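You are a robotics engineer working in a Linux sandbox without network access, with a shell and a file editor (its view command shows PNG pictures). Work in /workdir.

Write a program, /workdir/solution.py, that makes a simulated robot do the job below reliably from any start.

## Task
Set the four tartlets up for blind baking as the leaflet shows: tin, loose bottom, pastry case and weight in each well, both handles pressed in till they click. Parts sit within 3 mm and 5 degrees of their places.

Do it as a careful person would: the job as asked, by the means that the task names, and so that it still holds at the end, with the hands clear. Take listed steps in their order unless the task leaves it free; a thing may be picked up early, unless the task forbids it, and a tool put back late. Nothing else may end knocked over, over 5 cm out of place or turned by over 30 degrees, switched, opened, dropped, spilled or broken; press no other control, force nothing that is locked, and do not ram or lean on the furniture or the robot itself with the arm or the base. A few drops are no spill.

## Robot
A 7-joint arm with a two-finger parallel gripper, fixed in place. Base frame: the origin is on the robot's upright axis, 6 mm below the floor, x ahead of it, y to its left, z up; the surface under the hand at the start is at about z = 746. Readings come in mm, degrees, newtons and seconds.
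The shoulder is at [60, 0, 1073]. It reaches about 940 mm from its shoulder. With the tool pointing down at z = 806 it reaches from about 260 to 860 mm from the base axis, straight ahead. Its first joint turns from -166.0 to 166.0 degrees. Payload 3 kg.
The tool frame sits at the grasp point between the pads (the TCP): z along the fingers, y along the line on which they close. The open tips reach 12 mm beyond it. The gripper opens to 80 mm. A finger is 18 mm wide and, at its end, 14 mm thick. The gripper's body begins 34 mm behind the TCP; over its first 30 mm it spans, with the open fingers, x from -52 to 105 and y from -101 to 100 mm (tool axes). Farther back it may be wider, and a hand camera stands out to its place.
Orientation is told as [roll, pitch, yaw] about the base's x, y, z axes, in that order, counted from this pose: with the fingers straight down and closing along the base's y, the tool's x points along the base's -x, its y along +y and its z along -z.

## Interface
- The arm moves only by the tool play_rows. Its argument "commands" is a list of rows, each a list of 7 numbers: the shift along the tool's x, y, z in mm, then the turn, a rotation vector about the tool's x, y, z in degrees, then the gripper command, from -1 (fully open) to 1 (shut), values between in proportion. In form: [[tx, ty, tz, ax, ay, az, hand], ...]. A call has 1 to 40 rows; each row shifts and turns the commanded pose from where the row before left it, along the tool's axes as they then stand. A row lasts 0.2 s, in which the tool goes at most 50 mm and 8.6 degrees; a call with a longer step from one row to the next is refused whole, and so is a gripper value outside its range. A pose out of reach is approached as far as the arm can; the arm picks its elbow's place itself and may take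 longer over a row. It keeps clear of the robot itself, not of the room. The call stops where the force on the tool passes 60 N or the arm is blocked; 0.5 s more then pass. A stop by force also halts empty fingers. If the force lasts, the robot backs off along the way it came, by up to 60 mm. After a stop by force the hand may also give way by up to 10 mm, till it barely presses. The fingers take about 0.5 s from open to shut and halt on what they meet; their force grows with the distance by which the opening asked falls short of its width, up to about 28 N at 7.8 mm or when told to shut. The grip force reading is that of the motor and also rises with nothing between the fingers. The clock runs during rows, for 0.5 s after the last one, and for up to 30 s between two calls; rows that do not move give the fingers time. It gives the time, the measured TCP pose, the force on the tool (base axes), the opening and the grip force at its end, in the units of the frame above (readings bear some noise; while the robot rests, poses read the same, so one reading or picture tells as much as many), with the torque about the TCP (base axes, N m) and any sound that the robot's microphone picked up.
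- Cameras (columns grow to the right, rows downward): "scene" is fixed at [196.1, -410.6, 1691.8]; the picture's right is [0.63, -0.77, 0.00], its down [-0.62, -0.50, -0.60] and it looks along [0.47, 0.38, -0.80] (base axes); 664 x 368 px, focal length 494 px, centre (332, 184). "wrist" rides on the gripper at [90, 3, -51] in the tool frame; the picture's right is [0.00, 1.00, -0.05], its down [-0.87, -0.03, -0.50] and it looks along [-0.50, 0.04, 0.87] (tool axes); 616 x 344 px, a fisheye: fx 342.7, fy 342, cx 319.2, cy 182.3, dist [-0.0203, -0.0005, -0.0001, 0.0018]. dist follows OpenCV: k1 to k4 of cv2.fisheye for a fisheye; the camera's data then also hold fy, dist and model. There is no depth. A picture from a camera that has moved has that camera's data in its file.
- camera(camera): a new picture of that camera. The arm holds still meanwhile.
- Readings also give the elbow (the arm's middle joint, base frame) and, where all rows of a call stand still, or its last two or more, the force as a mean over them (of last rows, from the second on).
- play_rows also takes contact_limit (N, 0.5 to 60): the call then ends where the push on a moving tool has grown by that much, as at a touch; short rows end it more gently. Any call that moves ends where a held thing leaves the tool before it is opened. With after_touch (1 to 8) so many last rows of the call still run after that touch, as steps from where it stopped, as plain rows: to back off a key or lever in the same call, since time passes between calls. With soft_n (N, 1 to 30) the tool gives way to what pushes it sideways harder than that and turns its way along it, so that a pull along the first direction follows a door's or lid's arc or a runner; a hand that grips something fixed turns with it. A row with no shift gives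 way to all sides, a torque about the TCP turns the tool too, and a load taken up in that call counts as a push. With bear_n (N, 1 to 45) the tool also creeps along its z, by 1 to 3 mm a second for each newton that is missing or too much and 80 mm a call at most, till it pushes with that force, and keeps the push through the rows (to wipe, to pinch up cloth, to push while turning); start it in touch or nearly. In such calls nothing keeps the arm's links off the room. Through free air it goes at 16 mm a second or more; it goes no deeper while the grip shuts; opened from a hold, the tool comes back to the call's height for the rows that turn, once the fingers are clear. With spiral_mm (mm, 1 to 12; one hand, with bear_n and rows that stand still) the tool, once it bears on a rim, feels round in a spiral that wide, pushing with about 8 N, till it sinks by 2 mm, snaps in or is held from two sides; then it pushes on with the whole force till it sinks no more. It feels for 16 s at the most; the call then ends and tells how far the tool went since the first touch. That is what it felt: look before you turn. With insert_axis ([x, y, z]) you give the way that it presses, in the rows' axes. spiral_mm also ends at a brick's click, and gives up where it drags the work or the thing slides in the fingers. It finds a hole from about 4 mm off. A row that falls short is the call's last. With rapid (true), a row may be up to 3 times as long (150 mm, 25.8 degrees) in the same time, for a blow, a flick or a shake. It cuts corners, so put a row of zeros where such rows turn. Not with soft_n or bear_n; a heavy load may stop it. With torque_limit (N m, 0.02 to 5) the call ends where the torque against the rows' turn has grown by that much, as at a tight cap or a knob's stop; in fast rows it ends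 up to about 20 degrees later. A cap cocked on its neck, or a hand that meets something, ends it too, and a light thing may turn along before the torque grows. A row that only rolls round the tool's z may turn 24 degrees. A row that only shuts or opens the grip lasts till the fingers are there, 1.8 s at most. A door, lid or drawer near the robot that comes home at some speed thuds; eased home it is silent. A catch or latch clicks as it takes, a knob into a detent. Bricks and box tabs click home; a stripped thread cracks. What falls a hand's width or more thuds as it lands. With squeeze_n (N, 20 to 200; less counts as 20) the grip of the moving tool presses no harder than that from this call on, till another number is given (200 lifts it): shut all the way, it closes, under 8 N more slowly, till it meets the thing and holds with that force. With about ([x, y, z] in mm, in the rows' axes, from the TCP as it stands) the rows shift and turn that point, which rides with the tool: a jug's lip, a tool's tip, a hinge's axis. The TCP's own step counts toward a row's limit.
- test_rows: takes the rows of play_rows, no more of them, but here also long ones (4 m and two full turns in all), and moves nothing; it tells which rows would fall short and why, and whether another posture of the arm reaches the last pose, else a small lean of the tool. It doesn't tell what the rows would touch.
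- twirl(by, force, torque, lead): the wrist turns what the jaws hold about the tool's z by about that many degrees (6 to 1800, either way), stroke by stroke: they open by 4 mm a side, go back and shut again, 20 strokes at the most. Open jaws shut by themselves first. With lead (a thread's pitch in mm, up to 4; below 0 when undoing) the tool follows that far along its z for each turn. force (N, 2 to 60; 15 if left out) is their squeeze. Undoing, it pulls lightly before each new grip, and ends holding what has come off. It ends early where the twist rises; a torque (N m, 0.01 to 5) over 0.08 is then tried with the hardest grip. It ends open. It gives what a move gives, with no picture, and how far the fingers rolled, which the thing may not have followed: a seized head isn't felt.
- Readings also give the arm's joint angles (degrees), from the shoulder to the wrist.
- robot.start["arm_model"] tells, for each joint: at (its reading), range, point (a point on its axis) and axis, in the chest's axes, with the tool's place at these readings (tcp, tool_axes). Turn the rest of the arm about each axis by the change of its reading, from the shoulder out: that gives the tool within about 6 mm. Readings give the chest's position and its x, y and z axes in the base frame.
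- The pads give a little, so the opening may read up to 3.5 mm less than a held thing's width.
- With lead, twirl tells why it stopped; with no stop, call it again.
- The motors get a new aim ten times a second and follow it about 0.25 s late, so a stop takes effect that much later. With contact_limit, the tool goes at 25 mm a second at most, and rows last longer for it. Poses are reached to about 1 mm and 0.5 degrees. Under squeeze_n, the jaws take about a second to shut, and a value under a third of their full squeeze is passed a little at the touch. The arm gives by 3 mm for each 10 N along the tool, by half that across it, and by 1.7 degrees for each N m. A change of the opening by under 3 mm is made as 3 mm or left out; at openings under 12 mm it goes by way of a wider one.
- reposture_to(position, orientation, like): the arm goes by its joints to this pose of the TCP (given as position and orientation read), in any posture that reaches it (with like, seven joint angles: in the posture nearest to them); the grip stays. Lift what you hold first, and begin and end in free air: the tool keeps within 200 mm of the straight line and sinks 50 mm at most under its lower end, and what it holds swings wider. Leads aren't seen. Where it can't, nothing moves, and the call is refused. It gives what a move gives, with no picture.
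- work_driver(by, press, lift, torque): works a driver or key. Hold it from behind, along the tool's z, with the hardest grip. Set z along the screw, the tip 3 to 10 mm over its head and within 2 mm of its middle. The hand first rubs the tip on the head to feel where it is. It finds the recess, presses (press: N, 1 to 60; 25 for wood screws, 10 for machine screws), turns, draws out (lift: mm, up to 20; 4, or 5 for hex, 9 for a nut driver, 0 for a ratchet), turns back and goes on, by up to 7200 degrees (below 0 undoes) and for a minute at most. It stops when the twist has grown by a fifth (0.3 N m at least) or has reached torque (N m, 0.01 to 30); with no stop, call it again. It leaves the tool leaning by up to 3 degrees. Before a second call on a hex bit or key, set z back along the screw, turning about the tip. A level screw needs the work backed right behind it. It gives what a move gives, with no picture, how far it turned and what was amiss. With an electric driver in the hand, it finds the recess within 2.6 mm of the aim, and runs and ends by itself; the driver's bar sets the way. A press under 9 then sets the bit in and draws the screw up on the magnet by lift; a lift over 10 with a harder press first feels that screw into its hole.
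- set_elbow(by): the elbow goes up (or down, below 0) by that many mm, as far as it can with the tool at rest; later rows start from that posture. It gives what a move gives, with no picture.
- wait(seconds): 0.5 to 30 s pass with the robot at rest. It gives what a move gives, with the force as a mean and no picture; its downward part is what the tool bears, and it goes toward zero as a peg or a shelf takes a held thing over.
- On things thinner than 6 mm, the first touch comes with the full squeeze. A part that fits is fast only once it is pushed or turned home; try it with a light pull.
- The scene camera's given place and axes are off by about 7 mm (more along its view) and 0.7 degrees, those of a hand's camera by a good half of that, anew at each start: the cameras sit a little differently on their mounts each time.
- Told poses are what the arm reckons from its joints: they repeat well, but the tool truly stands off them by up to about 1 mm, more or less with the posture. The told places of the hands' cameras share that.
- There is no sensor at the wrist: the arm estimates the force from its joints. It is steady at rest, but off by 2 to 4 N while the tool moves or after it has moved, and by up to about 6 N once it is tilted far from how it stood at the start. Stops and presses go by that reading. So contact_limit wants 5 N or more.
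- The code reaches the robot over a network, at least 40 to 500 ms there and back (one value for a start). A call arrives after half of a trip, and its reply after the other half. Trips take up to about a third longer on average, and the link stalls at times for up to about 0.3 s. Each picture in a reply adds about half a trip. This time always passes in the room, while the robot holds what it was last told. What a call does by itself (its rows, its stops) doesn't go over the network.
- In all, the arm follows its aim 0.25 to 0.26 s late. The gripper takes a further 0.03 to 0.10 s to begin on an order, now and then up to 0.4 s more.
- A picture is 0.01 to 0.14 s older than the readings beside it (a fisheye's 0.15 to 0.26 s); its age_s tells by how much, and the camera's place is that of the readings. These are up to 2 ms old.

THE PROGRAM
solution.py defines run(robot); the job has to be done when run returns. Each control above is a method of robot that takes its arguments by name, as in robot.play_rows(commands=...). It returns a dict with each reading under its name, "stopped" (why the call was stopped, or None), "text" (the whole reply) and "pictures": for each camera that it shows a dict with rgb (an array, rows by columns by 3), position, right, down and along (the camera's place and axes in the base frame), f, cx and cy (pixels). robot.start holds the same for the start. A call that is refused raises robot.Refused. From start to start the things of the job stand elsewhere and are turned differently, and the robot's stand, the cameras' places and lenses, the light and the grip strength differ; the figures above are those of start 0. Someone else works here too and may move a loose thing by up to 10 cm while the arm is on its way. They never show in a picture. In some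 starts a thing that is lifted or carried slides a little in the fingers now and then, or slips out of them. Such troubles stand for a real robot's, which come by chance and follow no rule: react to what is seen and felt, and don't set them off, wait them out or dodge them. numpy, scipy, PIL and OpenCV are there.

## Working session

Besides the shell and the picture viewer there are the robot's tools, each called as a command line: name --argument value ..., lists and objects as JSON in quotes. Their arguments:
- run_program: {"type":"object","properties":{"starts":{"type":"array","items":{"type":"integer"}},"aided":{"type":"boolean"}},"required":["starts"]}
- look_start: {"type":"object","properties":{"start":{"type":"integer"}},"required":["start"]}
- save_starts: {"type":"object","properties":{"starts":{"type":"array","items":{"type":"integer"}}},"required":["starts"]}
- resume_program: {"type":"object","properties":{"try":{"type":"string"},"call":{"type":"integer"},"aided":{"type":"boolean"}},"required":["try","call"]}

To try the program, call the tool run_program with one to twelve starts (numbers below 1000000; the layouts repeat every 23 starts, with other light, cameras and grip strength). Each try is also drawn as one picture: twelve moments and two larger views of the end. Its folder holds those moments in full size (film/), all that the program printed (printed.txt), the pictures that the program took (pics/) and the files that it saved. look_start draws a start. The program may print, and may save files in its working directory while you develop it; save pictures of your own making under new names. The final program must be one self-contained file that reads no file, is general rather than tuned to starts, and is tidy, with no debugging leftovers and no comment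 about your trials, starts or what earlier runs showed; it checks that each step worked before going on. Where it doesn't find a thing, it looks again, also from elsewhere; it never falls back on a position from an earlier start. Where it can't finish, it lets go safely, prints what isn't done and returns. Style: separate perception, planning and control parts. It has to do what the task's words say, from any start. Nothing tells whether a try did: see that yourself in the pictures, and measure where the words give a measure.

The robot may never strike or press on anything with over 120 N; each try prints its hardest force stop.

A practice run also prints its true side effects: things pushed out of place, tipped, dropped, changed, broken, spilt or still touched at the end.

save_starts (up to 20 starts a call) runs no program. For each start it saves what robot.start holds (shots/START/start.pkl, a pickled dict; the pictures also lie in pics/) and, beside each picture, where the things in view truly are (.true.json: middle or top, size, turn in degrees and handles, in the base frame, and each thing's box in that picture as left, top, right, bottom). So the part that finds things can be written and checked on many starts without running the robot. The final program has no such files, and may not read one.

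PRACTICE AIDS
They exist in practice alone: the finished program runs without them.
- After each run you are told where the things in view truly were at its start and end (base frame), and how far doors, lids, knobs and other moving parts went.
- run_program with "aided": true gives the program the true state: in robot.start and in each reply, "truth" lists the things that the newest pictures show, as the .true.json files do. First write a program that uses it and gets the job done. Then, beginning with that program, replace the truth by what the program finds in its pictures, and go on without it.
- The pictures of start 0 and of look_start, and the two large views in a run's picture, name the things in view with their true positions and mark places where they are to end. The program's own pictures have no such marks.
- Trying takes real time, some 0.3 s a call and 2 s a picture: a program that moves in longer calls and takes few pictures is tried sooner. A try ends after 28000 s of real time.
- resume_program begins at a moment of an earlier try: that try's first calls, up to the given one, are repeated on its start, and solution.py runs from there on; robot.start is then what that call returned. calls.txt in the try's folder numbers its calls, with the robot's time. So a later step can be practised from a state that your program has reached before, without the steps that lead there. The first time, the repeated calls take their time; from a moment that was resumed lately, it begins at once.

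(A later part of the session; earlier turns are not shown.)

```bash
cd /workdir && cat src/k_job.py
```

```text
# ======================================================================================================
# The job
# ======================================================================================================

class Bench:
    """Knows where everything is, and sends the camera round to keep that knowledge fresh.

    Load is the part in the fingers. Strangers are parts that were glimpsed where none should be, and doubts are
    points at which something unforeseen has happened.
    """

    ROUGH_TABLE_HEIGHT, SURVEY_HEIGHT = 746.0, 1215.0
    WHOLE_AREA = (-330, -520), (220, 520)

    def __init__(self, arm, arm_model):
        self.arm, self.arm_model = arm, arm_model
        self.tray = self.finder = self.load = self.grip = None
        self.parts, self.strangers, self.doubts, self.pedestals, self.clutter = [], [], [], [], np.zeros((0, 3))

    # ---- what is known

    def others(self, part):
        return [other for other in self.parts if other is not part]

    def lying_on(self, part):
        return [other for other in self.parts if other is not self.load and other.middle[2] > part.middle[2] - 9
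                and other.pose[2, 3] > part.pose[2, 3] + 0.5 and level_distance(other.middle, part.middle) < 30]

    def seating(self):
        """The slots that are filled, each with its part. A part counts only if those under it are in place too."""
        filled = {}
        for slot in self.tray.slots:
            under = [other for other in self.tray.slots if other.place == slot.place and other.kind.seat < slot.kind.seat]
            if all(other in filled for other in under):
                seat, play = self.tray.seat(slot), (4, 10) if slot.kind.family == "handle" else (2.4, 4)
                filled.update((slot, part) for part in self.others(self.load)
                              if part.kind is slot.kind and part.is_at(seat, *play))
        return filled

    def open_slots(self):
        filled = self.seating()
        return [slot for slot in self.tray.slots if slot not in filled]

    def missing(self):
        """The kinds of which fewer parts are known than the tray takes."""
        return [kind for kind in KINDS
                if sum(slot.kind is kind for slot in self.tray.slots) > sum(part.kind is kind for part in self.parts)]

    def area_round(self, point, reach):
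        place = apply(inverse(self.tray.board), point)[:2]
        return place - reach, place + reach

    def planner(self, without=None):
        return Planner(Room(self.arm_model, self.tray, self.clutter, self.pedestals, self.others(without) + self.strangers))

    # ---- going and looking

    def follow_load(self):
        self.load.pose = self.arm.pose @ inverse(self.grip.pose)

    def travel(self, target):
        """Goes to a pose by a clear way."""
        boxes = []
        if self.load:
            cloud = apply(inverse(self.grip.pose), self.load.kind.shape.cloud)
            boxes.append((cloud.min(0), cloud.max(0)))
        path = self.planner(self.load).room.route(self.arm.pose, target, max(self.arm.opening, self.arm.width), boxes)
        if path is None:
            raise Setback("there is no clear way")
        if not self.arm.follow(path):
            raise Setback(f"the arm {self.arm.reply['stopped']}")

    def look_at(self, target, offset, twists=(0, -45, 45, -90, 90)):
        """A list with a new view of a point from about an offset, or an empty one if there is no room for it."""
        tool = self.planner().viewpoint(self.arm.camera, target, offset, self.arm.pose, self.arm.opening, twists)
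        if tool is None:
            return []
        self.travel(tool)
        return [self.arm.look()]

    def look_round(self, point, height):
        target = np.array([*point[:2], self.tray.board[2, 3] + 10])
        offsets = height * np.array([(-0.1, -0.45, 1), (-0.5, 0, 1), (-0.1, 0.45, 1)])
        return [view for offset in offsets for view in self.look_at(target, offset)]

    def look_from_above(self, frame, sights):
        """Views from high over everything; a sight is the camera's place and its target's, as x and y of a frame."""
        views = []
        for eye, target in sights:
            eye, target = apply(frame, [*eye, 0]), apply(frame, [*target, 0])
            eye[2], target[2] = self.SURVEY_HEIGHT, self.ROUGH_TABLE_HEIGHT
            while self.arm_model.posture(tool := aimed(self.arm.camera, eye, target))[1] > 1 and eye[0] > 300:
                eye[:2] *= 0.97
            if tool[2, 3] > self.arm.pose[2, 3] + 5:
                self.arm.move(shifted(self.arm.pose, (tool[2, 3] - self.arm.pose[2, 3]) * Z))
            self.arm.move(tool)
            views.append(self.arm.look())
        return views

    def scan_board(self, height):
        targets = [(-130, 290), (60, 320), (50, 190), (-150, 0), (50, -190), (60, -320), (-130, -290)]
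        return [view for target in targets
                for view in self.look_at(apply(self.tray.board, [*target, 0]), (-50, 0, height), (0, -30, 30))]

    # ---- finding things

    def find_tray(self):
        side, views = np.copysign(1, self.arm.pose[1, 3]), []
        for eye, target in ((520, 680), (450, 560), (560, 800)):
            row = self.look_from_above(np.eye(4), [((eye, y), (target, y)) for y in side * np.linspace(400, -400, 5)])
            tray, side, views = Tray.find(row, self.ROUGH_TABLE_HEIGHT - TABLE_TOP), -side, views + row
            if tray.support > Tray.LEAST_SUPPORT:
                return tray, views
        raise Setback("the tray wasn't found")

    def survey(self):
        """Finds the tray, calibrates the camera on it, and finds the parts and whatever else stands about."""
        side = np.copysign(1, self.arm.pose[1, 3])
        views = self.look_from_above(np.eye(4), [((300, y), (340, y)) for y in side * np.linspace(480, -480, 6)])
        tray, row = self.find_tray()
        views += row + self.look_from_above(tray.board, np.array([
            [(-40, 400), (60, 480)], [(-110, 300), (-300, 300)], [(-110, 0), (-300, 0)],
            [(-110, -300), (-300, -300)], [(-40, -400), (60, -480)]]) * [1, side])
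        self.tray, self.clutter = tray, find_clutter(tray, views, [])
        for twist, offset in ((0, (10, 0, 240)), (-75, (-30, 110, 210)), (-75, (-55, 190, 170)),
                              (0, (-115, 0, 180)), (90, (0, -200, 165)), (90, (0, -40, 235))):
            views += self.look_at(tray.pose[:3, 3], offset, (twist, 0.7 * twist))
        tray.calibrate(Finder.best_views(views, tray.pose[:3, 3], 9))
        for view in views:
            view.free = view.clear_of_fingers()
        self.finder = Finder(tray, views)
        views += self.scan_board(270)
        self.add_found(views, self.WHOLE_AREA, Finder.LEAST_SUPPORT)
        self.clutter = find_clutter(tray, views, self.parts)

    def add_found(self, views, area, least_support):
        """Looks for the missing parts in an area, first for those that lie in a usual way."""
        for any_way, least in ((False, Finder.GOOD_SUPPORT), (True, least_support)):
            kinds = self.missing()
            known = [part for part in self.parts if any(part.kind.family == kind.family for kind in kinds)]
            for part in self.finder.find(views, kinds, area, known, any_way) if kinds and views else ():
                if part.kind in self.missing() and part.support > least:
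                    self.parts.append(part)
                    if part.kind.family == "bottom" and abs(self.finder.depth(part) + PEDESTAL_HEIGHT) < 3:
                        self.pedestals.append(part.pose[:3, 3])
        self.strangers = [stranger for stranger in self.strangers
                          if all(level_distance(stranger.middle, part.middle) > 20 for part in self.parts)]

    def search(self, point):
        """Looks for the missing parts, first near a point and then all over the board."""
        views = self.look_round(point, 260)
        self.add_found(views, self.area_round(point, 150), Finder.GOOD_SUPPORT)
        if self.missing():
            self.recount(views)

    def recount(self, views=()):
        views = [*views, *self.scan_board(300)]
        self.update(self.parts, views)
        self.add_found(views, self.WHOLE_AREA, Finder.LEAST_SUPPORT)
        self.strangers = []

    # ---- checking things

    def confirm(self, part, views):
        """Updates a part's pose from new views; tells whether it was still there."""
        seen = self.finder.refit(part, views, self.others(part))
        if seen:
            part.pose, part.support = part.nearest_like(seen.pose), seen.support
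        return bool(seen)

    def update(self, parts, views):
        """Updates parts from the top of each stack down to the first one in place; forgets those that have gone."""
        for part in sorted(parts, key=lambda part: len(self.lying_on(part))):
            cover, showing = self.lying_on(part), Finder.best_views(views, part.middle, 3)
            if showing and not set(cover) & set(self.seating().values()):
                if not self.confirm(part, showing) and not cover:
                    self.parts.remove(part)

    def shift_tray(self, pose):
        for part in self.others(self.load):
            if self.tray.is_under(part.middle):
                part.pose = pose @ inverse(self.tray.pose) @ part.pose
        self.tray.pose = pose

    def track_tray(self, views):
        """Follows a small shift of the tray; tells whether it is still there."""
        pose, support = fit_pose(self.tray.shape, self.tray.pose, views, Tray.SLIDING, (4, 2, 1.5), self.parts)
        if support > Tray.LEAST_SUPPORT:
            self.shift_tray(pose)
        return support > Tray.LEAST_SUPPORT

    def review(self, point, reach=45):
        """Looks at what lies round a point from several sides, and for whatever has gone."""
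        views = self.look_round(point, 140 + 0.7 * reach)
        if views and self.tray.is_under(point) and not self.track_tray(views):
            self.shift_tray(self.find_tray()[0].pose)
        self.update([part for part in self.parts if level_distance(part.middle, point) < reach], views)
        if self.missing():
            self.search(point)

    def note_strangers(self, view, point):
        """Notes parts beside a point that somebody may have moved there."""
        kinds = {part.kind for part in self.others(self.load)
                 if 30 < level_distance(part.middle, point) < 190 and not self.tray.is_under(part.middle)}
        known = self.parts + self.strangers
        self.strangers += [thing for thing in self.finder.find([view], kinds, self.area_round(point, 90), known)
                           if thing.support > Finder.GOOD_SUPPORT and not self.tray.is_under(thing.middle)
                           and all(level_distance(thing.middle, other.middle) > 30 for other in known)]

    def see_load(self, view):
        """Updates the grip from a view of the load; tells whether that still sits much as it did."""
        self.follow_load()
        load, squeeze = self.load, self.arm.width / self.grip.width if self.load.kind.family == "case" else 1.0
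        seen = self.finder.in_hand(load, view, min(squeeze, 1.0))
        if not seen:
            raise Setback(f"the {load.kind.name} has shifted in the fingers")
        steady = seen.is_at(load.pose, 4, 8)
        load.pose = load.nearest_like(seen.pose)
        self.grip = self.grip._replace(pose=inverse(load.pose) @ self.arm.pose)
        return steady

    def trouble(self, point, reason):
        self.doubts.append(point)
        return Setback(reason)


class Job:
    """Works through the leaflet's steps."""

    STEPS = ["tin", "bottom", "case", "weight", "handle"]
    MOST_TRIES = 14
    CARRY_HEIGHT, PASTRY_SQUEEZE, HARDEST_PRESS = 33.0, 5.5, 50.0

    def __init__(self, robot):
        self.arm = Arm(robot)
        self.bench = Bench(self.arm, ArmModel(robot.start))
        self.clicked, self.failed_picks = set(), []
        self.parked, self.failures = collections.Counter(), collections.Counter()

    def run(self):
        """Goes on until a last look finds everything in place, or until many tries in a row have led nowhere."""
        bench = self.bench
        bench.survey()
        fewest, tries = len(self.undone()), 0
        while tries < self.MOST_TRIES:
            try:
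                self.recover()
                if tries in (6, 10):
                    bench.recount()
                if not self.undone():
                    bench.review(bench.tray.pose[:3, 3], 110)
                    if not self.undone():
                        return
                self.advance()
            except Setback as setback:
                print(f"Trying again: {setback}.")
            left = len(self.undone())
            fewest, tries = min(left, fewest), 0 if left < fewest else tries + 1

    def undone(self):
        if not self.bench.finder:
            return ["the whole job"]
        return ([f"{slot.kind.name} not in place" for slot in self.bench.open_slots()]
                + ["handle not clicked in" for _ in self.unpressed()])

    def unpressed(self):
        return [part for part in self.bench.seating().values() if part.kind.family == "handle" and part not in self.clicked]

    def advance(self):
        """Clears away what lies askew on the tray, or else does the next thing that the leaflet asks for."""
        bench, slots = self.bench, self.bench.open_slots()
        family = min((slot.kind.family for slot in slots), key=self.STEPS.index, default="handle")
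        seated = bench.seating().values()
        loose = [part for part in bench.parts if part not in seated]
        strays = [part for part in loose if bench.tray.is_under(part.cloud, -6).any()]
        due = [part for part in loose if part.kind.family == family]
        if strays:
            part = max(strays, key=lambda part: part.cloud[:, 2].max() - 3 * self.failures[part])
        elif family == "handle" and self.unpressed():
            return self.press_in(self.unpressed()[0])
        elif due:
            # Square parts go first, as their grip needs more room.
            part = min(due, key=lambda part: (self.failures[part], not self.parked[part], part.kind.form != "square",
                                              level_distance(part.middle, bench.tray.pose[:3, 3])))
        else:
            return bench.recount()
        slots = [slot for slot in slots if slot.kind is part.kind and slot.kind.family == family]
        under = [slot for slot in slots if level_distance(bench.tray.seat(slot)[:3, 3], part.middle) < 10]
        self.failures[part] += 1
        if family == "bottom" and under:
            self.tamp(part, under[0])
        else:
            self.transfer(part, slots)
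        self.failures[part] -= 1

    # ---- choosing how

    def seat_goals(self, part, slots):
        seats = [self.bench.tray.seat(slot) for slot in slots]
        return [(seat @ symmetry, level_distance(seat[:3, 3], part.middle) / 100)
                for seat in seats for symmetry in part.kind.turns(15)]

    def parking_goals(self, part):
        """Where a part may wait. A handle has to lie so that it can be taken by a leg and stood up."""
        bench, planner = self.bench, self.bench.planner(part)
        free = [top for top in bench.pedestals if all(level_distance(top, other.middle) > 40 for other in bench.others(part))]
        goals = planner.parking_goals(part.kind, free)
        if part.kind.family != "handle":
            return goals
        seats = self.seat_goals(part, [slot for slot in bench.open_slots() if slot.kind is part.kind])
        onward = [planner.plan(Thing(part.kind, goal), seats, True, self.arm.pose) for goal, _ in goals[::2]]
        return [(goal, cost + onward[k // 2].cost) for k, (goal, cost) in enumerate(goals) if onward[k // 2]]

    def plan(self, part, slots):
        """A plan that takes a part to a slot, or else to where that gets easier; and which of the two it does."""
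        planner, start = self.bench.planner(part), self.arm.pose
        direct = slots and planner.plan(part, self.seat_goals(part, slots), True, start, self.failed_picks)
        patience = -40 if part.kind.family == "handle" and abs(part.pose[2, 1]) < 0.995 else 20 * self.parked[part]
        if direct and direct.cost < 15 + patience:
            return direct, True
        parking = planner.plan(part, self.parking_goals(part), False, start, self.failed_picks)
        if direct and (not parking or direct.cost < parking.cost + 10 + patience):
            return direct, True
        if not parking:
            raise self.bench.trouble(part.middle, f"there is no room to take the {part.kind.name}")
        return parking, False

    # ---- moving parts

    def transfer(self, part, slots):
        plan, direct = self.approach(part, slots)
        self.take(part, plan)
        if direct:
            self.insert(part, slots)
        else:
            self.park(part)

    def approach(self, part, slots):
        """Brings the open hand over a part and checks that the part is where the plan takes it to be."""
        arm, bench, views = self.arm, self.bench, []
        for _ in range(3):
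            (plan, direct), planned = self.plan(part, slots), part.pose
            arm.opening = plan.opening
            self.failed_picks.append(plan.pick)
            if part.pose[2, 2] < 0.998 and not views:
                twist = lean_and_twist(inverse(bench.tray.board) @ plan.pick)[1]
                views = bench.look_at(part.middle, (0, 0, 190), (twist, twist - 40, twist + 40))
            bench.travel(Planner.above(plan.pick, Planner.HOVER))
            self.failed_picks.pop()
            views.append(arm.look())
            if not bench.confirm(part, views):
                break
            strangers = len(bench.strangers)
            bench.note_strangers(views[-1], plan.pick[:3, 3])
            if part.is_at(planned, 4, 6) and len(bench.strangers) == strangers:
                return plan._replace(pick=part.pose @ inverse(planned) @ plan.pick), direct
        raise bench.trouble(part.middle, f"the {part.kind.name} isn't where it was")

    def take(self, part, plan):
        """Grips a part and lifts it. Pastry is only pinched lightly; for low things the fingers feel for the ground."""
        arm, bench, width = self.arm, self.bench, plan.grip.width
        tips = apply(plan.pick, box_points(finger_boxes(width), 2))
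        self.failed_picks.append(plan.pick)
        arm.settle(Planner.above(plan.pick, 25))
        if (tips[:, 2] - bench.tray.ground(tips)).min() < 1.7:
            arm.feel(Planner.above(plan.pick, 5))
            arm.lower(Planner.above(plan.pick, -4), 1)
        else:
            arm.feel(plan.pick)
        arrived = gap_between(arm.pose, plan.pick)[0] < 3.5
        if arrived:
            arm.set_opening(width - self.PASTRY_SQUEEZE if part.kind.family == "case" else max(0.0, width - 20))
        if not (arrived and arm.holds and -14 < arm.width - width < 6):
            arm.set_opening(plan.opening)
            raise bench.trouble(part.middle, f"the {part.kind.name} wasn't gripped")
        self.failed_picks.pop()
        self.clicked.discard(part)
        pose = Thing(part.kind, plan.pick @ inverse(plan.grip.pose)).nearest_like(part.pose)
        held = inverse(arm.pose) @ pose
        held[1, 3] = (inverse(plan.pick) @ pose)[1, 3]
        bench.load, bench.grip = part, plan.grip._replace(pose=inverse(held))
        arm.move(self.carrying(arm.pose), 12)

    def carrying(self, tool):
        """A pose raised until the load would pass over whatever lies on the board."""
        lowest = Thing(self.bench.load.kind, tool @ inverse(self.bench.grip.pose)).cloud[:, 2].min()
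        return Planner.above(tool, max(18.0, self.bench.tray.board[2, 3] + self.CARRY_HEIGHT - lowest))

    def check_hold(self):
        if not self.arm.holds:
            raise Setback(f"the {self.bench.load.kind.name} slipped out")

    def best_place(self, goals):
        """The best of some goals for the load as it is held, and the tool's pose for letting go there."""
        bench = self.bench
        places = list(bench.planner(bench.load).places(bench.load.kind, bench.grip, goals))
        if not places:
            raise Setback(f"there is no room to put the {bench.load.kind.name} down")
        return min(places, key=lambda place: place[0] + gap_between(self.arm.pose, place[2])[1] / 200)[1:]

    def bring_over(self, goals):
        """Carries the load over the best of some goals and sees how it sits in the fingers; gives goal and view."""
        for _ in range(4):
            self.check_hold()
            goal, tool = self.best_place(goals)
            self.bench.travel(self.carrying(tool))
            self.check_hold()
            view = self.arm.look()
            if self.bench.see_load(view):
                return goal, view
        raise Setback(f"the {self.bench.load.kind.name} keeps sliding")

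    def lower_onto(self, goal, tries):
        """Lowers the load onto a goal; tells how much too high it ends."""
        _, tool = self.best_place([(self.bench.load.nearest_like(goal), 0)])
        self.arm.settle(Planner.above(tool, 16), 1.0)
        self.check_hold()
        return self.arm.lower(tool, tries)

    def insert(self, part, slots):
        """Lowers the load into a slot. If it catches, it is seen to again; a handle is then tried a little aside."""
        bench, clicks = self.bench, self.arm.clicks
        for aside in (0, 1.7, -1.7, 3.4, -3.4) if part.kind.family == "handle" else (0, 0):
            before = bench.tray.pose
            goal, view = self.bring_over(self.seat_goals(part, slots))
            slots = [min(slots, key=lambda slot: level_distance(bench.tray.seat(slot)[:3, 3], goal[:3, 3]))]
            if not bench.track_tray([view]):
                raise bench.trouble(goal[:3, 3], "the tray isn't where it was")
            goal = bench.tray.pose @ inverse(before) @ goal
            if self.lower_onto(goal @ pose_of(aside * Y), 4) < 2.5:
                self.let_go(goal)
                if part not in bench.seating().values():
                    bench.doubts = [part.middle]
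                if self.arm.clicks > clicks:
                    self.clicked.add(part)
                return
            self.arm.move(self.carrying(self.arm.pose), 12)
        raise bench.trouble(goal[:3, 3], f"the {part.kind.name} doesn't go in")

    def park(self, part):
        bench = self.bench
        for _ in range(3):
            strangers = len(bench.strangers)
            goal, view = self.bring_over(self.parking_goals(part))
            bench.note_strangers(view, goal[:3, 3])
            if len(bench.strangers) == strangers:
                break
        self.lower_onto(goal, 1)
        self.let_go(goal)
        self.parked[part] += 1

    def let_go(self, goal):
        """Opens the fingers a little, draws them off, and checks that the part has stayed at its goal."""
        arm, bench, part = self.arm, self.bench, self.bench.load
        arm.set_opening(release_opening(bench.grip.width))
        bench.load, part.pose = None, goal
        if arm.pose[2, 2] > -0.6:
            arm.move(arm.pose @ pose_of(-30 * Z))
        arm.move(Planner.above(arm.pose, Planner.HOVER))
        if not bench.confirm(part, [arm.look()]):
            bench.doubts.append(part.middle)

    # ---- pressing

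    def fingertips_over(self, part, point, twists):
        """Brings the shut fingers close over a point of a part; gives the tool's pose at which they would touch it."""
        planner, axes = self.bench.planner(part), self.bench.tray.pose[:3, :3]
        tool = min((pose_of(point + 12 * Z, axes @ turn(twist * Z) @ FINGERS_DOWN) for twist in twists),
                   key=lambda pose: planner.stance_cost(pose, 0))
        self.arm.opening = 0.0
        self.bench.travel(shifted(tool, 35 * Z))
        self.arm.settle(shifted(tool, 10 * Z))
        return tool

    def tamp(self, bottom, slot):
        """Rubs lightly on a loose bottom that has caught in its tin, so that it slides down flat."""
        arm, seat = self.arm, self.bench.tray.seat(slot)
        tool = self.fingertips_over(bottom, seat[:3, 3] + 12 * Z, range(-90, 91, 30))
        twist = turn_vector(bottom.nearest_like(seat)[:3, :3] @ bottom.pose[:3, :3].T)[2]
        arm.lower(shifted(tool, -14 * Z), 2)
        shift = np.clip(seat[:3, 3] - bottom.middle, -2, 2) * [1, 1, 0] - 2 * Z
        arm.move(pose_of(arm.pose[:3, 3] + shift, turn(np.clip(twist, -20, 20) * Z) @ arm.pose[:3, :3]))
        arm.move(shifted(arm.pose, 50 * Z))
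        self.bench.doubts.append(bottom.middle)

    def press_in(self, handle):
        """Presses on the middle of a handle's bar until it clicks."""
        arm, clicks = self.arm, self.arm.clicks
        tool = self.fingertips_over(handle, apply(handle.pose, handle.kind.shape.cloud[:, 2].max() * Z), (0, 90, -90))
        arm.lower(shifted(tool, -6 * Z), 1)
        if arm.pose[2, 3] > tool[2, 3] - 5:
            arm.press(self.HARDEST_PRESS)
        arm.move(shifted(arm.pose, 70 * Z))
        if arm.clicks == clicks:
            raise self.bench.trouble(handle.middle, "the handle didn't click")
        self.clicked.add(handle)

    # ---- getting out of trouble

    def free_hand(self):
        """Puts down what is still held, by feel if need be; forgets a part that has slipped out; and lifts the hand."""
        arm, bench, part = self.arm, self.bench, self.bench.load
        if part and arm.holds:
            with contextlib.suppress(Setback):
                self.park(part)
        if bench.load and arm.holds:
            arm.feel(shifted(arm.pose, (bench.tray.board[2, 3] + TABLE_TOP - arm.pose[2, 3]) * Z))
            self.let_go(arm.pose @ inverse(bench.grip.pose))
        elif bench.load:
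            bench.follow_load()
            bench.parts.remove(part)
            bench.doubts.append(part.middle)
            bench.load = None
            arm.set_opening(release_opening(bench.grip.width))
        if arm.pose[2, 3] < bench.tray.board[2, 3] + 55:
            arm.feel(Planner.above(arm.pose, 35))

    def recover(self):
        self.free_hand()
        while self.bench.doubts:
            self.bench.review(self.bench.doubts.pop())

    def withdraw(self):
        if self.bench.finder:
            self.free_hand()
            self.bench.travel(self.bench.planner().room.hub)


def run(robot):
    job = Job(robot)
    for stage in (job.run, job.withdraw):
        try:
            stage()
        except Setback as reason:
            print(f"Stopped: {reason}.")
    print("Not done: " + "; ".join(job.undone()) + "." if job.undone() else "Done.")
```

```bash
cd /workdir && cat src/e_finder.py src/j_control.py
```

```text
class Finder:
    """Finds parts by their edges, and tells their sorts apart by their looks and shapes."""

    # Bounds on redness and yellowness (against the tray's grey), brightness and the edges within a part's face.
    LOOKS = {"tin": [(-1, 0.3), (-1, 0.22), (0, 0.8), (0, 1)],
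             "bottom": [(-1, 0.35), (-1, 0.22), (0.7, 9), (0, 0.15)],
             "case": [(-1, 0.5), (0.22, 9), (0.5, 9), (0, 1)],
             "weight": [(-1, 0.3), (-1, 0.18), (0.85, 9), (0.08, 1)],
             "handle": [(0.5, 9), (-9, 9), (0, 9), (0, 1)]}
    USUAL_SUPPORT = {"tin": 0.52, "bottom": 0.8, "case": 0.52, "weight": 0.58, "handle": 0.58}
    LEAST_SUPPORT, GOOD_SUPPORT = 0.55, 0.8

    def __init__(self, tray, views):
        self.tray = tray
        points = apply(tray.pose, [(x, y, 0) for x in range(-70, 71, 10) for y in range(-90, 91, 10)])
        grey = np.median(np.vstack([view.sample(view.colours, view.project(points[view.shows(points)]))
                                    for view in views]), 0)
        self.grey = grey / grey.mean()

    @staticmethod
    def best_views(views, point, count):
        """The views that show a point from nearest and steepest."""
        ring = point + 20 * np.array([X, Y, -X, -Y])
        views = [view for view in views if view.shows(ring).sum() >= 3]
        return sorted(views, key=lambda view: np.square(view.eye - point).sum() / (view.eye - point)[2])[:count]

    def looks(self, thing, views, hiding=()):
        body, found = thing.kind.shape.solids[0], []
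        samples = [apply(thing.pose, np.vstack([body.middle + s * (body.cloud[::step] - body.middle) for s in shares]))
                   for shares, step in (([0.85], 2), ([0.2, 0.4, 0.6], 3))]
        for view in views:
            wide, inner = (view.project(points[view.shows(points, hiding)]) for points in samples)
            if min(len(wide), len(inner)) > 10:
                red, green, blue = np.median(view.sample(view.colours, wide), 0) / self.grey + 1
                found.append([np.log(red / green), np.log(green / blue), (red + green + blue) / 3 / view.brightness,
                              clearness(np.linalg.norm(view.sample(view.edges, inner), axis=1)).mean()])
        return np.median(found, 0) if found else np.full(4, np.nan)

    def looks_right(self, thing, views, hiding=()):
        return all(low <= value <= high
                   for value, (low, high) in zip(self.looks(thing, views, hiding), self.LOOKS[thing.kind.family]))

    def spots(self, views, low, high, height):
        """Points at about a height where a ring of edges or a red bar lies, each with the bar's heading."""
        plane = Plane(self.tray.board, low, high, height, 2.0)
        open_ground = (plane.local[..., 0] < LEAFLET_FOOT) | (np.abs(plane.local[..., 1]) > LEAFLET_HALF + 10)
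        field = plane.mean(views, clear_edges)
        outward = np.array([turn([0, 0, angle]) @ X for angle in range(0, 360, 4)])
        scores = open_ground * np.max([plane.match(field, radius * outward, np.cross(Z, outward), 3.5)
                                       for radius in (20, 25)], 0)
        found = [(plane.points[place], None) for place in plane.peaks(scores, 0.15, 20)]
        redness = plane.mean(views, lambda colours: np.log((colours[..., 0] + 1) / (colours[..., 1] + 1)))[..., 0]
        blobs, count = ndimage.label(open_ground & (redness > 0.55 + np.log(self.grey[0] / self.grey[1])))
        for points in (plane.points[blobs == label] for label in range(1, count + 1)):
            if 300 < len(points) * plane.cell ** 2 < 4000:
                found.append((points.mean(0), heading(np.linalg.eigh(np.cov(points[:, :2].T))[1][:, 1])))
        return found

    def guesses(self, kind, point, bar_heading, any_way):
        """Ways in which a part may lie at a spot, as (pose, whether it is level, a bonus for being likely)."""
        tray = self.tray
        for seat in (tray.seat(slot) for slot in tray.slots if slot.kind is kind):
            if level_distance(seat[:3, 3], point) < 25:
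                yield from ((seat, True, 0.06), (seat, False, 0))
        if kind.family == "handle":
            for roll, slide in itertools.product(range(0, 360, 45 if any_way else 90), (-4, 0, 4)):
                axes = turn([0, 0, bar_heading]) @ turn([roll, 0, 0])
                offset = kind.shape.middle - kind.shape.solids[0].middle + slide * X
                for level, lift in [(False, 0)] + [(True, 0)] * (roll % 90 == 0) + [(False, 18)] * any_way:
                    yield tray.resting_pose(kind.shape, axes, point + axes @ offset, lift), level, 0.06 * level
            return
        place = apply(inverse(tray.board), point)[:2]
        inward = tray.board[:3, :2] @ (np.clip(place, BOARD_LOW + 25, BOARD_HIGH - 25) - place)
        ways = [(0 * X, 0, True, 0.06)] + [(25 * unit(np.cross(inward, Z)), 0, False, 0)] * bool(inward.any())
        ways += [(0 * X, PEDESTAL_HEIGHT, True, 0.06)] * (kind.family == "bottom")
        if any_way:
            ways += [(180 * X, 0, True, -0.06)] + [(0 * X, lift, False, 0) for lift in (0, 10, 20)]
            ways += [(tilt * turn([0, 0, angle]) @ X, lift, False, -tilt / 1000)
                     for tilt, lift in ((25, 0), (25, 12), (65, 0), (110, 0), (150, 0)) for angle in range(0, 360, 45)]
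        for (tilt, lift, level, bonus), angle in itertools.product(ways, range(0, kind.period or 1, 30)):
            if kind.family != "bottom" or np.linalg.norm(tilt) < 90:
                yield tray.resting_pose(kind.shape, turn(tilt) @ turn([0, 0, angle]), point, lift), level, bonus

    def identify(self, spot, views, kinds, any_way):
        """The part that explains a spot best, or None."""
        point, bar_heading = spot
        views = self.best_views(views, point, 4)
        tries = []
        for kind in (kind for kind in kinds if views and (kind.family == "handle") == (bar_heading is not None)):
            for pose, level, bonus in self.guesses(kind, point, bar_heading, any_way):
                spread = self.spread(pose, level)
                thing = self.fit(Thing(kind, pose), views[:3], spread, (8, 4))
                if thing.support > 0.25 and self.looks_right(thing, views):
                    tries.append((thing, spread, bonus))
        tries = [(self.fit(thing, views, spread, (4, 3, 2)), bonus)
                 for thing, spread, bonus in sorted(tries, key=lambda entry: -entry[0].support - entry[2])[:5]]
        tries = [(thing.support + bonus, thing) for thing, bonus in tries
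                 if thing.support > self.LEAST_SUPPORT and self.looks_right(thing, views) and self.depth(thing) < 5]
        return max(tries, key=lambda entry: entry[0])[1] if tries else None

    def find(self, views, kinds, area, known=(), any_way=False):
        """The parts of some kinds within a rectangle of the board's frame, apart from those that are known."""
        found, kept = [], []
        for spot in (spot for height in ((2, 20, 42) if any_way else (2,)) for spot in self.spots(views, *area, height)):
            taken = [thing.middle for thing in known if (thing.kind.family == "handle") == (spot[1] is not None)]
            if all(level_distance(spot[0], middle) > 25 for middle in taken):
                found.append(self.identify(spot, views, kinds, any_way))
        for thing in sorted(filter(None, found), key=lambda thing: -thing.support):
            if all(np.linalg.norm(thing.middle - other.middle) > 25 for other in kept):
                kept.append(thing)
        return kept

    def fit(self, thing, views, spread, reaches, **options):
        pose, support = fit_pose(thing.kind.shape, thing.pose, views, spread, reaches, **options)
        return Thing(thing.kind, pose, support / self.USUAL_SUPPORT[thing.kind.family])

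    def refit(self, thing, views, others):
        """A part as new views show it near its last pose, or None. It is taken to be level unless it clearly isn't."""
        kind, cloud = thing.kind, thing.cloud
        hiding = [other for other in others if level_distance(other.middle, thing.middle) < 90]
        up = max((*thing.pose[:3, :3].T, *-thing.pose[:3, :3].T), key=lambda axis: axis[2])
        axes = turn(swing(up, Z)) @ thing.pose[:3, :3]
        pose, doubt = pose_of(thing.middle - axes @ kind.shape.middle, axes), 0.1
        if np.ptp(self.tray.ground(cloud)) == 0 and not self.tray.is_under(thing.middle) and self.depth(thing) > -5:
            pose, doubt = self.tray.resting_pose(kind.shape, axes, thing.middle), 0.3
        level = self.fit(Thing(kind, pose), views, self.spread(pose, True), (4, 2, 1.5), hiding=hiding)
        free = [self.fit(thing, views, self.spread(pose, False), reaches, hiding=hiding)
                for reaches in ((4, 2, 1.5), (7, 4, 2, 1.5))]
        best = max(level, *free, key=lambda fit: fit.support + doubt * (fit is level))
        known_by_shape = best.support > self.GOOD_SUPPORT and self.tray.is_under(best.middle)
        if known_by_shape or (best.support > self.LEAST_SUPPORT and self.looks_right(best, views, hiding)):
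            return best
        return None

    def in_hand(self, thing, view, squeeze):
        """A held part as a view shows it, or None. It may have slid, and is squeezed to a share of its width."""
        held = inverse(view.tool) @ thing.pose
        strain = inverse(held) @ np.diag([squeeze ** -0.2, squeeze, 1, 1]) @ held

        def fit(slide, spread):
            start = Thing(thing.kind, view.tool @ small_move(slide) @ held @ strain)
            return self.fit(start, [view], spread, (4, 2, 1), frame=view.tool)

        unturned = fit(np.zeros(6), [2, 0.5, 2, 3, 0.3, 4])
        slides = itertools.product((0, -5, 5), [0], (0, 5), [0], (0, -15, 15), [0])
        slides = [*slides, *np.diag([10, 0, -5, 0, 35, 20]), *np.diag([-10, 0, 10, 0, -35, -20])]
        best = max(unturned, *(fit(slide, [3, 0.5, 3, 3, 10, 10]) for slide in np.unique(slides, axis=0)),
                   key=lambda found: found.support + 0.1 * (found is unturned))
        return Thing(thing.kind, best.pose @ inverse(strain), best.support) if best.support > 0.5 else None

    def depth(self, thing):
        """How deep a part would lie in the ground."""
        cloud = thing.cloud
        return np.percentile(self.tray.ground(cloud) - cloud[:, 2], 95)

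    @staticmethod
    def spread(pose, level):
        """How free a fit is along and about a part's own axes; a level part keeps its height and its tilt."""
        upright = np.abs(pose[2, :3]) > 0.9
        return [*np.where(upright, 0.5, 6), *np.where(upright, 20, 0.05)] if level else [6, 6, 6, 20, 20, 20]


# ======================================================================================================
# Control
# ======================================================================================================

class Setback(Exception):
    """A step didn't work out."""


class Arm:
    """Moves the robot. Every move is counted from the measured pose, so errors don't add up."""

    TOUCH = 7.0

    def __init__(self, robot):
        self.robot, self.reply, self.mount = robot, robot.start, np.eye(4)
        self.opening, self.clicks = self.width, 0
        self.told_camera = inverse(self.pose) @ self.view(robot.start).told

    @property
    def pose(self):
        axes = Rotation.from_euler("xyz", self.reply["orientation"], degrees=True).as_matrix()
        return pose_of(self.reply["position"], axes @ FINGERS_DOWN)

    @property
    def width(self):
        return self.reply["grip_width"]

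    @property
    def force(self):
        return np.array(self.reply["wrist_force"])

    @property
    def holds(self):
        return self.reply["grasp_force"] > 0.8 and self.width > 3

    @property
    def camera(self):
        return self.told_camera @ self.mount

    def view(self, reply):
        return View(reply["pictures"]["wrist"], self.pose, self.width, self.mount)

    def look(self):
        return self.view(self.robot.camera(camera="wrist"))

    def play(self, poses, **options):
        hand = float(np.clip(1 - self.opening / 40, -1, 1))
        steps = [inverse(a) @ b for a, b in itertools.pairwise([self.pose, *poses])]
        rows = [[*step[:3, 3].tolist(), *turn_vector(step[:3, :3]).tolist(), hand] for step in steps]
        try:
            self.reply = self.robot.play_rows(commands=rows, **options)
        except self.robot.Refused as refusal:
            raise Setback(f"a move was refused ({refusal})") from refusal
        self.clicks += bool(re.search(r"heard.*(snap|click)", self.reply["text"]))

    def follow(self, poses, **options):
        """Goes through poses, one a row; tells whether it got to the end. A light grip may be reported lost in error."""
        alarms = 0
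        while poses:
            poses = [*poses_between(self.pose, poses[0], 48, 8.4), *poses[1:]]
            self.play(poses[:40], **options)
            alarm = re.search(r"row (\d+).*left the tool", self.reply["stopped"] or "")
            if self.reply["stopped"] and not (alarm and self.holds and alarms < 5):
                return False
            poses, alarms = (poses[int(alarm[1]) - 1:], alarms + 1) if alarm else (poses[40:], alarms)
        return True

    def move(self, target, step=40):
        return self.follow(poses_between(self.pose, target, step, 8))

    def feel(self, target, step=40):
        """Moves slowly and stops at a touch."""
        self.follow(poses_between(self.pose, target, step, 8), contact_limit=self.TOUCH)

    def settle(self, target, within=1.3):
        """Moves to a near pose and corrects what is left over."""
        for _ in range(3):
            distance, angle = gap_between(self.pose, target)
            if distance > within or angle > 0.7 * within:
                self.feel(target)
        if max(gap_between(self.pose, target)) > 3:
            raise Setback("the hand fell short of a pose")

    def lower(self, target, tries=4):
        """Feels its way down to a pose, going on from where slopes lead it; tells how much too high it ends."""
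        for _ in range(tries):
            before = self.pose[2, 3]
            self.feel(target, 2.5)
            left = self.pose[2, 3] - target[2, 3]
            if left < 1.5 or before - self.pose[2, 3] < 0.3:
                break
            target = shifted(self.pose, -left * Z)
        return left

    def set_opening(self, opening):
        self.opening = opening
        self.play([self.pose])

    def press(self, most):
        """Presses down harder and harder, yielding sideways, until something clicks or a force is reached."""
        clicks, at_rest = self.clicks, self.force
        for _ in range(30):
            push = self.force - at_rest
            if self.clicks > clicks or push[2] > most:
                break
            if not self.move(shifted(self.pose, [*np.clip(0.08 * push[:2], -1, 1), -2])):
                break
```

```bash
cd /workdir && cat src/a_head.py src/b_shapes.py src/c_models.py
```

```text
"""Sets four tartlets up for blind baking and presses the tray's two handles in.

The parts: geometry (poses and shapes), perception (pictures to poses), planning (grasps and paths
that are in reach and clear), control (the arm's moves) and the job (steps, checks and retries).
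Lengths are in mm, angles in degrees, poses are 4 x 4 matrices in the base frame.
"""
import collections
import contextlib
import functools
import itertools
import re
from typing import NamedTuple

import cv2
import numpy as np
from numpy.linalg import inv as inverse
from scipy import ndimage
from scipy.spatial.transform import Rotation


# ======================================================================================================
# Geometry
# ======================================================================================================

X, Y, Z = np.eye(3)
FINGERS_DOWN = np.diag([-1.0, 1.0, -1.0])


def turn(vector):
    """The rotation matrix of a rotation vector in degrees."""
    return cv2.Rodrigues(np.radians(np.asarray(vector, float)))[0]


def turn_vector(matrix):
    return Rotation.from_matrix(matrix).as_rotvec(degrees=True)


def pose_of(place=(0, 0, 0), axes=np.eye(3)):
    pose = np.eye(4)
    pose[:3, :3], pose[:3, 3] = axes, place
    return pose


def turned(vector):
    return pose_of(axes=turn(vector))


def apply(pose, points):
    return np.asarray(points, float) @ pose[:3, :3].T + pose[:3, 3]


def shifted(pose, by):
    return pose_of(pose[:3, 3] + by, pose[:3, :3])


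def unit(vectors):
    return vectors / (np.linalg.norm(vectors, axis=-1, keepdims=True) + 1e-12)


def heading(vector):
    return np.degrees(np.arctan2(vector[1], vector[0]))


def angle_between(a, b):
    return np.degrees(np.arccos(np.clip(unit(a) @ unit(b), -1, 1)))


def swing(a, b):
    """The rotation vector that turns one direction onto another by the shortest way."""
    return unit(np.cross(a, b)) * angle_between(a, b)


def level_distance(a, b):
    return np.linalg.norm(np.subtract(a, b)[..., :2], axis=-1)


def wrapped(angle, period=360.0):
    return (angle + period / 2) % period - period / 2


def gap_between(a, b):
    """The distance and the angle between two poses."""
    cosine = (np.trace(a[:3, :3].T @ b[:3, :3]) - 1) / 2
    return np.linalg.norm(a[:3, 3] - b[:3, 3]), np.degrees(np.arccos(np.clip(cosine, -1, 1)))


def poses_between(a, b, step, angle):
    """Evenly spaced poses after a, up to and including b."""
    distance, rotation = gap_between(a, b)
    count = int(max(1, np.ceil(distance / step), np.ceil(rotation / angle)))
    vector = turn_vector(a[:3, :3].T @ b[:3, :3])
    return [pose_of(a[:3, 3] + s * (b[:3, 3] - a[:3, 3]), a[:3, :3] @ turn(s * vector))
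            for s in np.arange(1, count + 1) / count]


class Convex:
    """The smallest body round some points that is bounded by planes with the given normals."""

    def __init__(self, points, normals, margin):
        self.normals = unit(np.unique(np.round(np.vstack([normals, Z, -Z]), 2), axis=0))
        self.offsets = (points @ self.normals.T).max(0) + margin

    def span(self, points, rays):
        """How far along each ray it enters the body and leaves it."""
        slope = rays @ self.normals.T
        reach = (self.offsets - points @ self.normals.T) / np.where(slope == 0, 1e-9, slope)
        return np.where(slope < 0, reach, 0).max(1), np.where(slope >= 0, reach, 1e9).min(1)


class Solid:
    """A convex body, with or without a cavity, given as a stack of rounded rectangles.

    A ring is (z, half length, half width, corner radius). The outside is listed upwards, the cavity
    downwards.
    """

    def __init__(self, outside, cavity=(), frame=np.eye(4), spacing=2.5):
        rings = np.array(list(outside) + list(cavity), float)
        _, half_x, half_y, corner = rings[np.argmax(rings[:, 1])]
        core, bearing = [], []
        for quarter, (start, end) in enumerate(itertools.pairwise([(1, -1), (1, 1), (-1, 1), (-1, -1), (1, -1)])):
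            straight = int(np.ceil(2 * ((half_x if quarter % 2 else half_y) - corner) / spacing))
            curved = int(max(4, corner * np.pi / 2 / spacing))
            core += [np.add(start, np.subtract(end, start) * (k + 0.5) / straight) for k in range(straight)]
            core += [end] * curved
            bearing += [quarter] * straight + [quarter + (k + 0.5) / curved for k in range(curved)]
        bearing = np.array(bearing) * np.pi / 2
        outward = np.stack([np.cos(bearing), np.sin(bearing)], -1)
        flat = np.array(core) * (rings[:, None, 1:3] - rings[:, None, 3:]) + outward * rings[:, None, 3:]
        points = np.dstack([flat, np.repeat(rings[:, :1], len(bearing), 1)])
        tangents = np.stack([-outward[:, 1], outward[:, 0], 0 * bearing], -1)
        caps = np.tile(Z, (1, len(bearing), 1))
        normals = np.vstack([-caps, unit(np.cross(tangents, np.diff(points, axis=0))), caps])
        count = len(outside)
        self.frame, self.spacing = frame, spacing
        self.points, self.normals = points, normals
        self.tangents = np.broadcast_to(tangents, points.shape)
        self.sharp = (normals[1:] * normals[:-1]).sum(-1) < 0.72
        self.body = Convex(np.vstack(points[:count]), np.vstack(normals[1:count]), -0.3)
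        self.hollow = Convex(np.vstack(points[count:]), -np.vstack(normals[count + 1:]), 0.3) if cavity else None
        self.cloud = apply(frame, np.vstack([points[-1]] + [
            np.vstack(np.linspace(low, high, int(np.linalg.norm(high[0] - low[0]) / 5) + 1, endpoint=False))
            for low, high in itertools.pairwise(points)]))
        self.middle = (self.cloud.min(0) + self.cloud.max(0)) / 2
        self.radius = np.linalg.norm(self.cloud - self.middle, axis=1).max()

    def edges(self, eye):
        """Points and directions of the creases and outlines that face the eye, and which are outlines."""
        sight = unit(apply(inverse(self.frame), eye) - self.points)
        before, after = (self.normals[:-1] * sight).sum(-1), (self.normals[1:] * sight).sum(-1)
        outline = (before > 0) != (after > 0)
        chosen = outline | (self.sharp & (before > 0))
        points, tangents, outlines = [self.points[chosen]], [self.tangents[chosen]], [outline[chosen]]
        facing, next_facing = after[:-1], np.roll(after[:-1], -1, 1)
        for band, k in zip(*np.nonzero((facing > 0) != (next_facing > 0))):
            share = facing[band, k] / (facing[band, k] - next_facing[band, k])
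            ends = self.points[band:band + 2]
            low, high = (1 - share) * ends[:, k] + share * ends[:, (k + 1) % facing.shape[1]]
            count = int(round(np.linalg.norm(high - low) / self.spacing))
            points.append(low + np.outer(np.arange(count) + 0.5, high - low) / max(count, 1))
            tangents.append(np.tile(unit(high - low), (count, 1)))
            outlines.append(np.ones(count, bool))
        return apply(self.frame, np.vstack(points)), np.vstack(tangents) @ self.frame[:3, :3].T, np.hstack(outlines)

    def hides(self, points, eye):
        """Which of the points lie behind this body, as seen from the eye."""
        rays = unit(eye - points)
        near = np.linalg.norm(np.cross(self.middle - points, rays), axis=1) < self.radius
        points, rays = apply(inverse(self.frame), points[near]), rays[near] @ self.frame[:3, :3]
        enter, leave = self.body.span(points, rays)
        depth = leave - enter
        if self.hollow:
            hollow_enter, hollow_leave = self.hollow.span(points, rays)
            depth -= np.maximum(0, np.minimum(leave, hollow_leave) - np.maximum(enter, hollow_enter))
        near[near] = depth > 0.1
        return near


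class Shape:
    """A rigid thing made of solids."""

    def __init__(self, *solids):
        self.solids = solids
        self.cloud = np.vstack([solid.cloud for solid in solids])
        self.middle = (self.cloud.min(0) + self.cloud.max(0)) / 2
        self.radius = np.linalg.norm(self.cloud - self.middle, axis=1).max()

    def hides(self, pose, points, eye):
        back = inverse(pose)
        return np.any([solid.hides(apply(back, points), apply(back, eye)) for solid in self.solids], 0)

    def edges(self, pose, eye):
        """The visible edges of the thing at a pose: points, directions and which are outlines."""
        found = [solid.edges(apply(inverse(pose), eye)) for solid in self.solids]
        points, tangents, outlines = (np.concatenate(column) for column in zip(*found))
        points, tangents = apply(pose, points), tangents @ pose[:3, :3].T
        seen = ~self.hides(pose, points, eye)
        return points[seen], tangents[seen], outlines[seen]


def rings(profile, corner=1.0):
    """Rings from (z, half width) pairs; corner is the corners' radius as a share of the half width."""
    return [(z, half, half, corner * half) for z, half in profile]


def block(low, high, spacing=5.0):
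    half_x, half_y, _ = np.subtract(high, low) / 2
    frame = pose_of([low[0] + half_x, low[1] + half_y, 0])
    return Solid([(z, half_x, half_y, 0.1) for z in (low[2], high[2])], frame=frame, spacing=spacing)


# ======================================================================================================
# The things of the job and the hand
# ======================================================================================================
# The tray's frame has its origin in the middle of the tray's top, with x pointing to the leaflet.
# The board's frame is that of the tray where it stands at first.

BOARD_TOP, TABLE_TOP = -6.5, -18.5
BOARD_LOW, BOARD_HIGH = np.array([-193.0, -396.0]), np.array([122.0, 396.0])
TABLE_LOW, TABLE_HIGH = np.array([-455.0, -600.0]), np.array([270.0, 600.0])
PLATE_HALF = np.array([80.7, 113.4])
WELLS = [(39, 39), (39, -39), (-39, 39), (-39, -39)]
HANDLE_SIDES, LEG_SPACING = (100, -100), (35, -35)
SOCKET_HEIGHT, PEDESTAL_HEIGHT = 12.2, 12.0
STANDS = [(x, y) for x in (-98, -168) for y in (-350, 350)]
LEAFLET_FOOT, LEAFLET_LEAN, LEAFLET_HALF, LEAFLET_TOP = 133.0, 0.573, 212.0, 255.0
CORNERS = {"round": 1.0, "square": 0.56}


class Kind:
    """A sort of part. It looks the same after a turn by period (0: any); seat is its foot's height in the tray."""

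    def __init__(self, family, form, shape, period, seat):
        self.family, self.form, self.shape, self.period, self.seat = family, form, shape, period, seat
        self.name = f"{form} {family}".strip()

    def turns(self, step):
        """The turns about its axis that leave it looking the same."""
        return [turned([0, 0, angle]) for angle in range(0, 360, self.period or step)]


class Thing:
    """A part where it was seen. Support is the share of its edges that the pictures bear out."""

    def __init__(self, kind, pose, support=0.0):
        self.kind, self.pose, self.support = kind, pose, support

    @property
    def middle(self):
        return apply(self.pose, self.kind.shape.middle)

    @property
    def cloud(self):
        return apply(self.pose, self.kind.shape.cloud)

    def nearest_like(self, goal):
        """Of the poses that look the same as a goal, the one that takes the least turning."""
        relative = inverse(goal) @ self.pose
        twist = heading([relative[0, 0] + relative[1, 1], relative[1, 0] - relative[0, 1]])
        return goal @ turned((twist - (wrapped(twist, self.kind.period) if self.kind.period else 0)) * Z)

    def is_at(self, goal, distance, angle):
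        return (np.linalg.norm(self.middle - apply(goal, self.kind.shape.middle)) < distance
                and gap_between(self.pose, self.nearest_like(goal))[1] < angle)


class Slot(NamedTuple):
    """Where on the tray a part belongs."""
    kind: Kind
    place: tuple


def make_kinds():
    kinds = []
    for form, corner in CORNERS.items():
        period = 90 if form == "square" else 0
        tin = Solid(rings([(0, 23), (18.7, 29)], corner),
                    rings([(18.7, 26.6), (1.9, 21.2), (1.9, 15.6), (0, 15.6)], corner))
        bottom = Solid(rings([(0, 20.5), (1.5, 20.5)], corner))
        case = Solid(rings([(0, 20.7), (20.2, 26)], corner), rings([(20.2, 24), (2.7, 18)], corner))
        weight = [Solid(rings([(0, 17.1), (12.3, 20)], corner)), Solid(rings([(12.3, 5.7), (21, 5.7)])),
                  Solid(rings([(21, 5.7), (27, 8.4), (33.5, 8.4), (35.5, 7)]))]
        kinds += [Kind("tin", form, Shape(tin), period, 0.3), Kind("bottom", form, Shape(bottom), period, 2.3),
                  Kind("case", form, Shape(case), period, 3.8), Kind("weight", form, Shape(*weight), period, 6.5)]
    ends = [(41, 7, 8, 3.3), (43, 6.2, 7.2, 2.5), (43.8, 4.2, 5.2, 0.5)]
    bar = Solid([(-x, *ring) for x, *ring in ends[::-1]] + ends, frame=pose_of([0, 0, 49], turn([0, 90, 0])))
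    legs = [Solid(rings([(0, 2.2), (1.5, 3), (42, 3)]), frame=pose_of([x, 0, 0])) for x in LEG_SPACING]
    return kinds + [Kind("handle", "", Shape(bar, *legs), 180, 0.5)]


def make_well(form, place):
    return Solid(rings([(0, 30.8), (4.8, 28.2)], CORNERS[form]), rings([(4.8, 27.9), (0, 24.2)], CORNERS[form]),
                 pose_of([*place, 0]))


def make_tray(forms):
    sockets = [Solid(rings([(0, 7.6), (SOCKET_HEIGHT, 7.6)]), rings([(SOCKET_HEIGHT, 5.4), (10.6, 4.5)]),
                     pose_of([x, y, 0]), 1.5) for x in LEG_SPACING for y in HANDLE_SIDES]
    return Shape(block([*-PLATE_HALF, -1], [*PLATE_HALF, 0]), *sockets, *map(make_well, forms, WELLS))


def finger_boxes(opening):
    """The fingers as boxes (low corner, high corner) in the tool's frame. They thicken towards the hand."""
    inner = opening / 2
    steps = [(2, 12, 9, 15), (-8, 2, 9, 18), (-18, -8, 10, 22), (-34, -18, 11, 27)]
    return np.array([np.sort([(-half, side * inner, start), (half, side * (inner + thickness), end)], 0)
                     for start, end, half, thickness in steps for side in (-1, 1)])


KINDS = make_kinds()
HAND_BOXES = np.array([[(-21, -101, -55), (21, 101, -34)], [(-26, -101, -105), (26, 101, -55)],
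                       [(-32, -75, -112), (32, 75, -55)], [(-52, -19, -72), (-20, 19, -34)],
                       [(74, -20, -85), (118, 20, -37)], [(20, -16, -110), (100, 16, -64)]], float)
```

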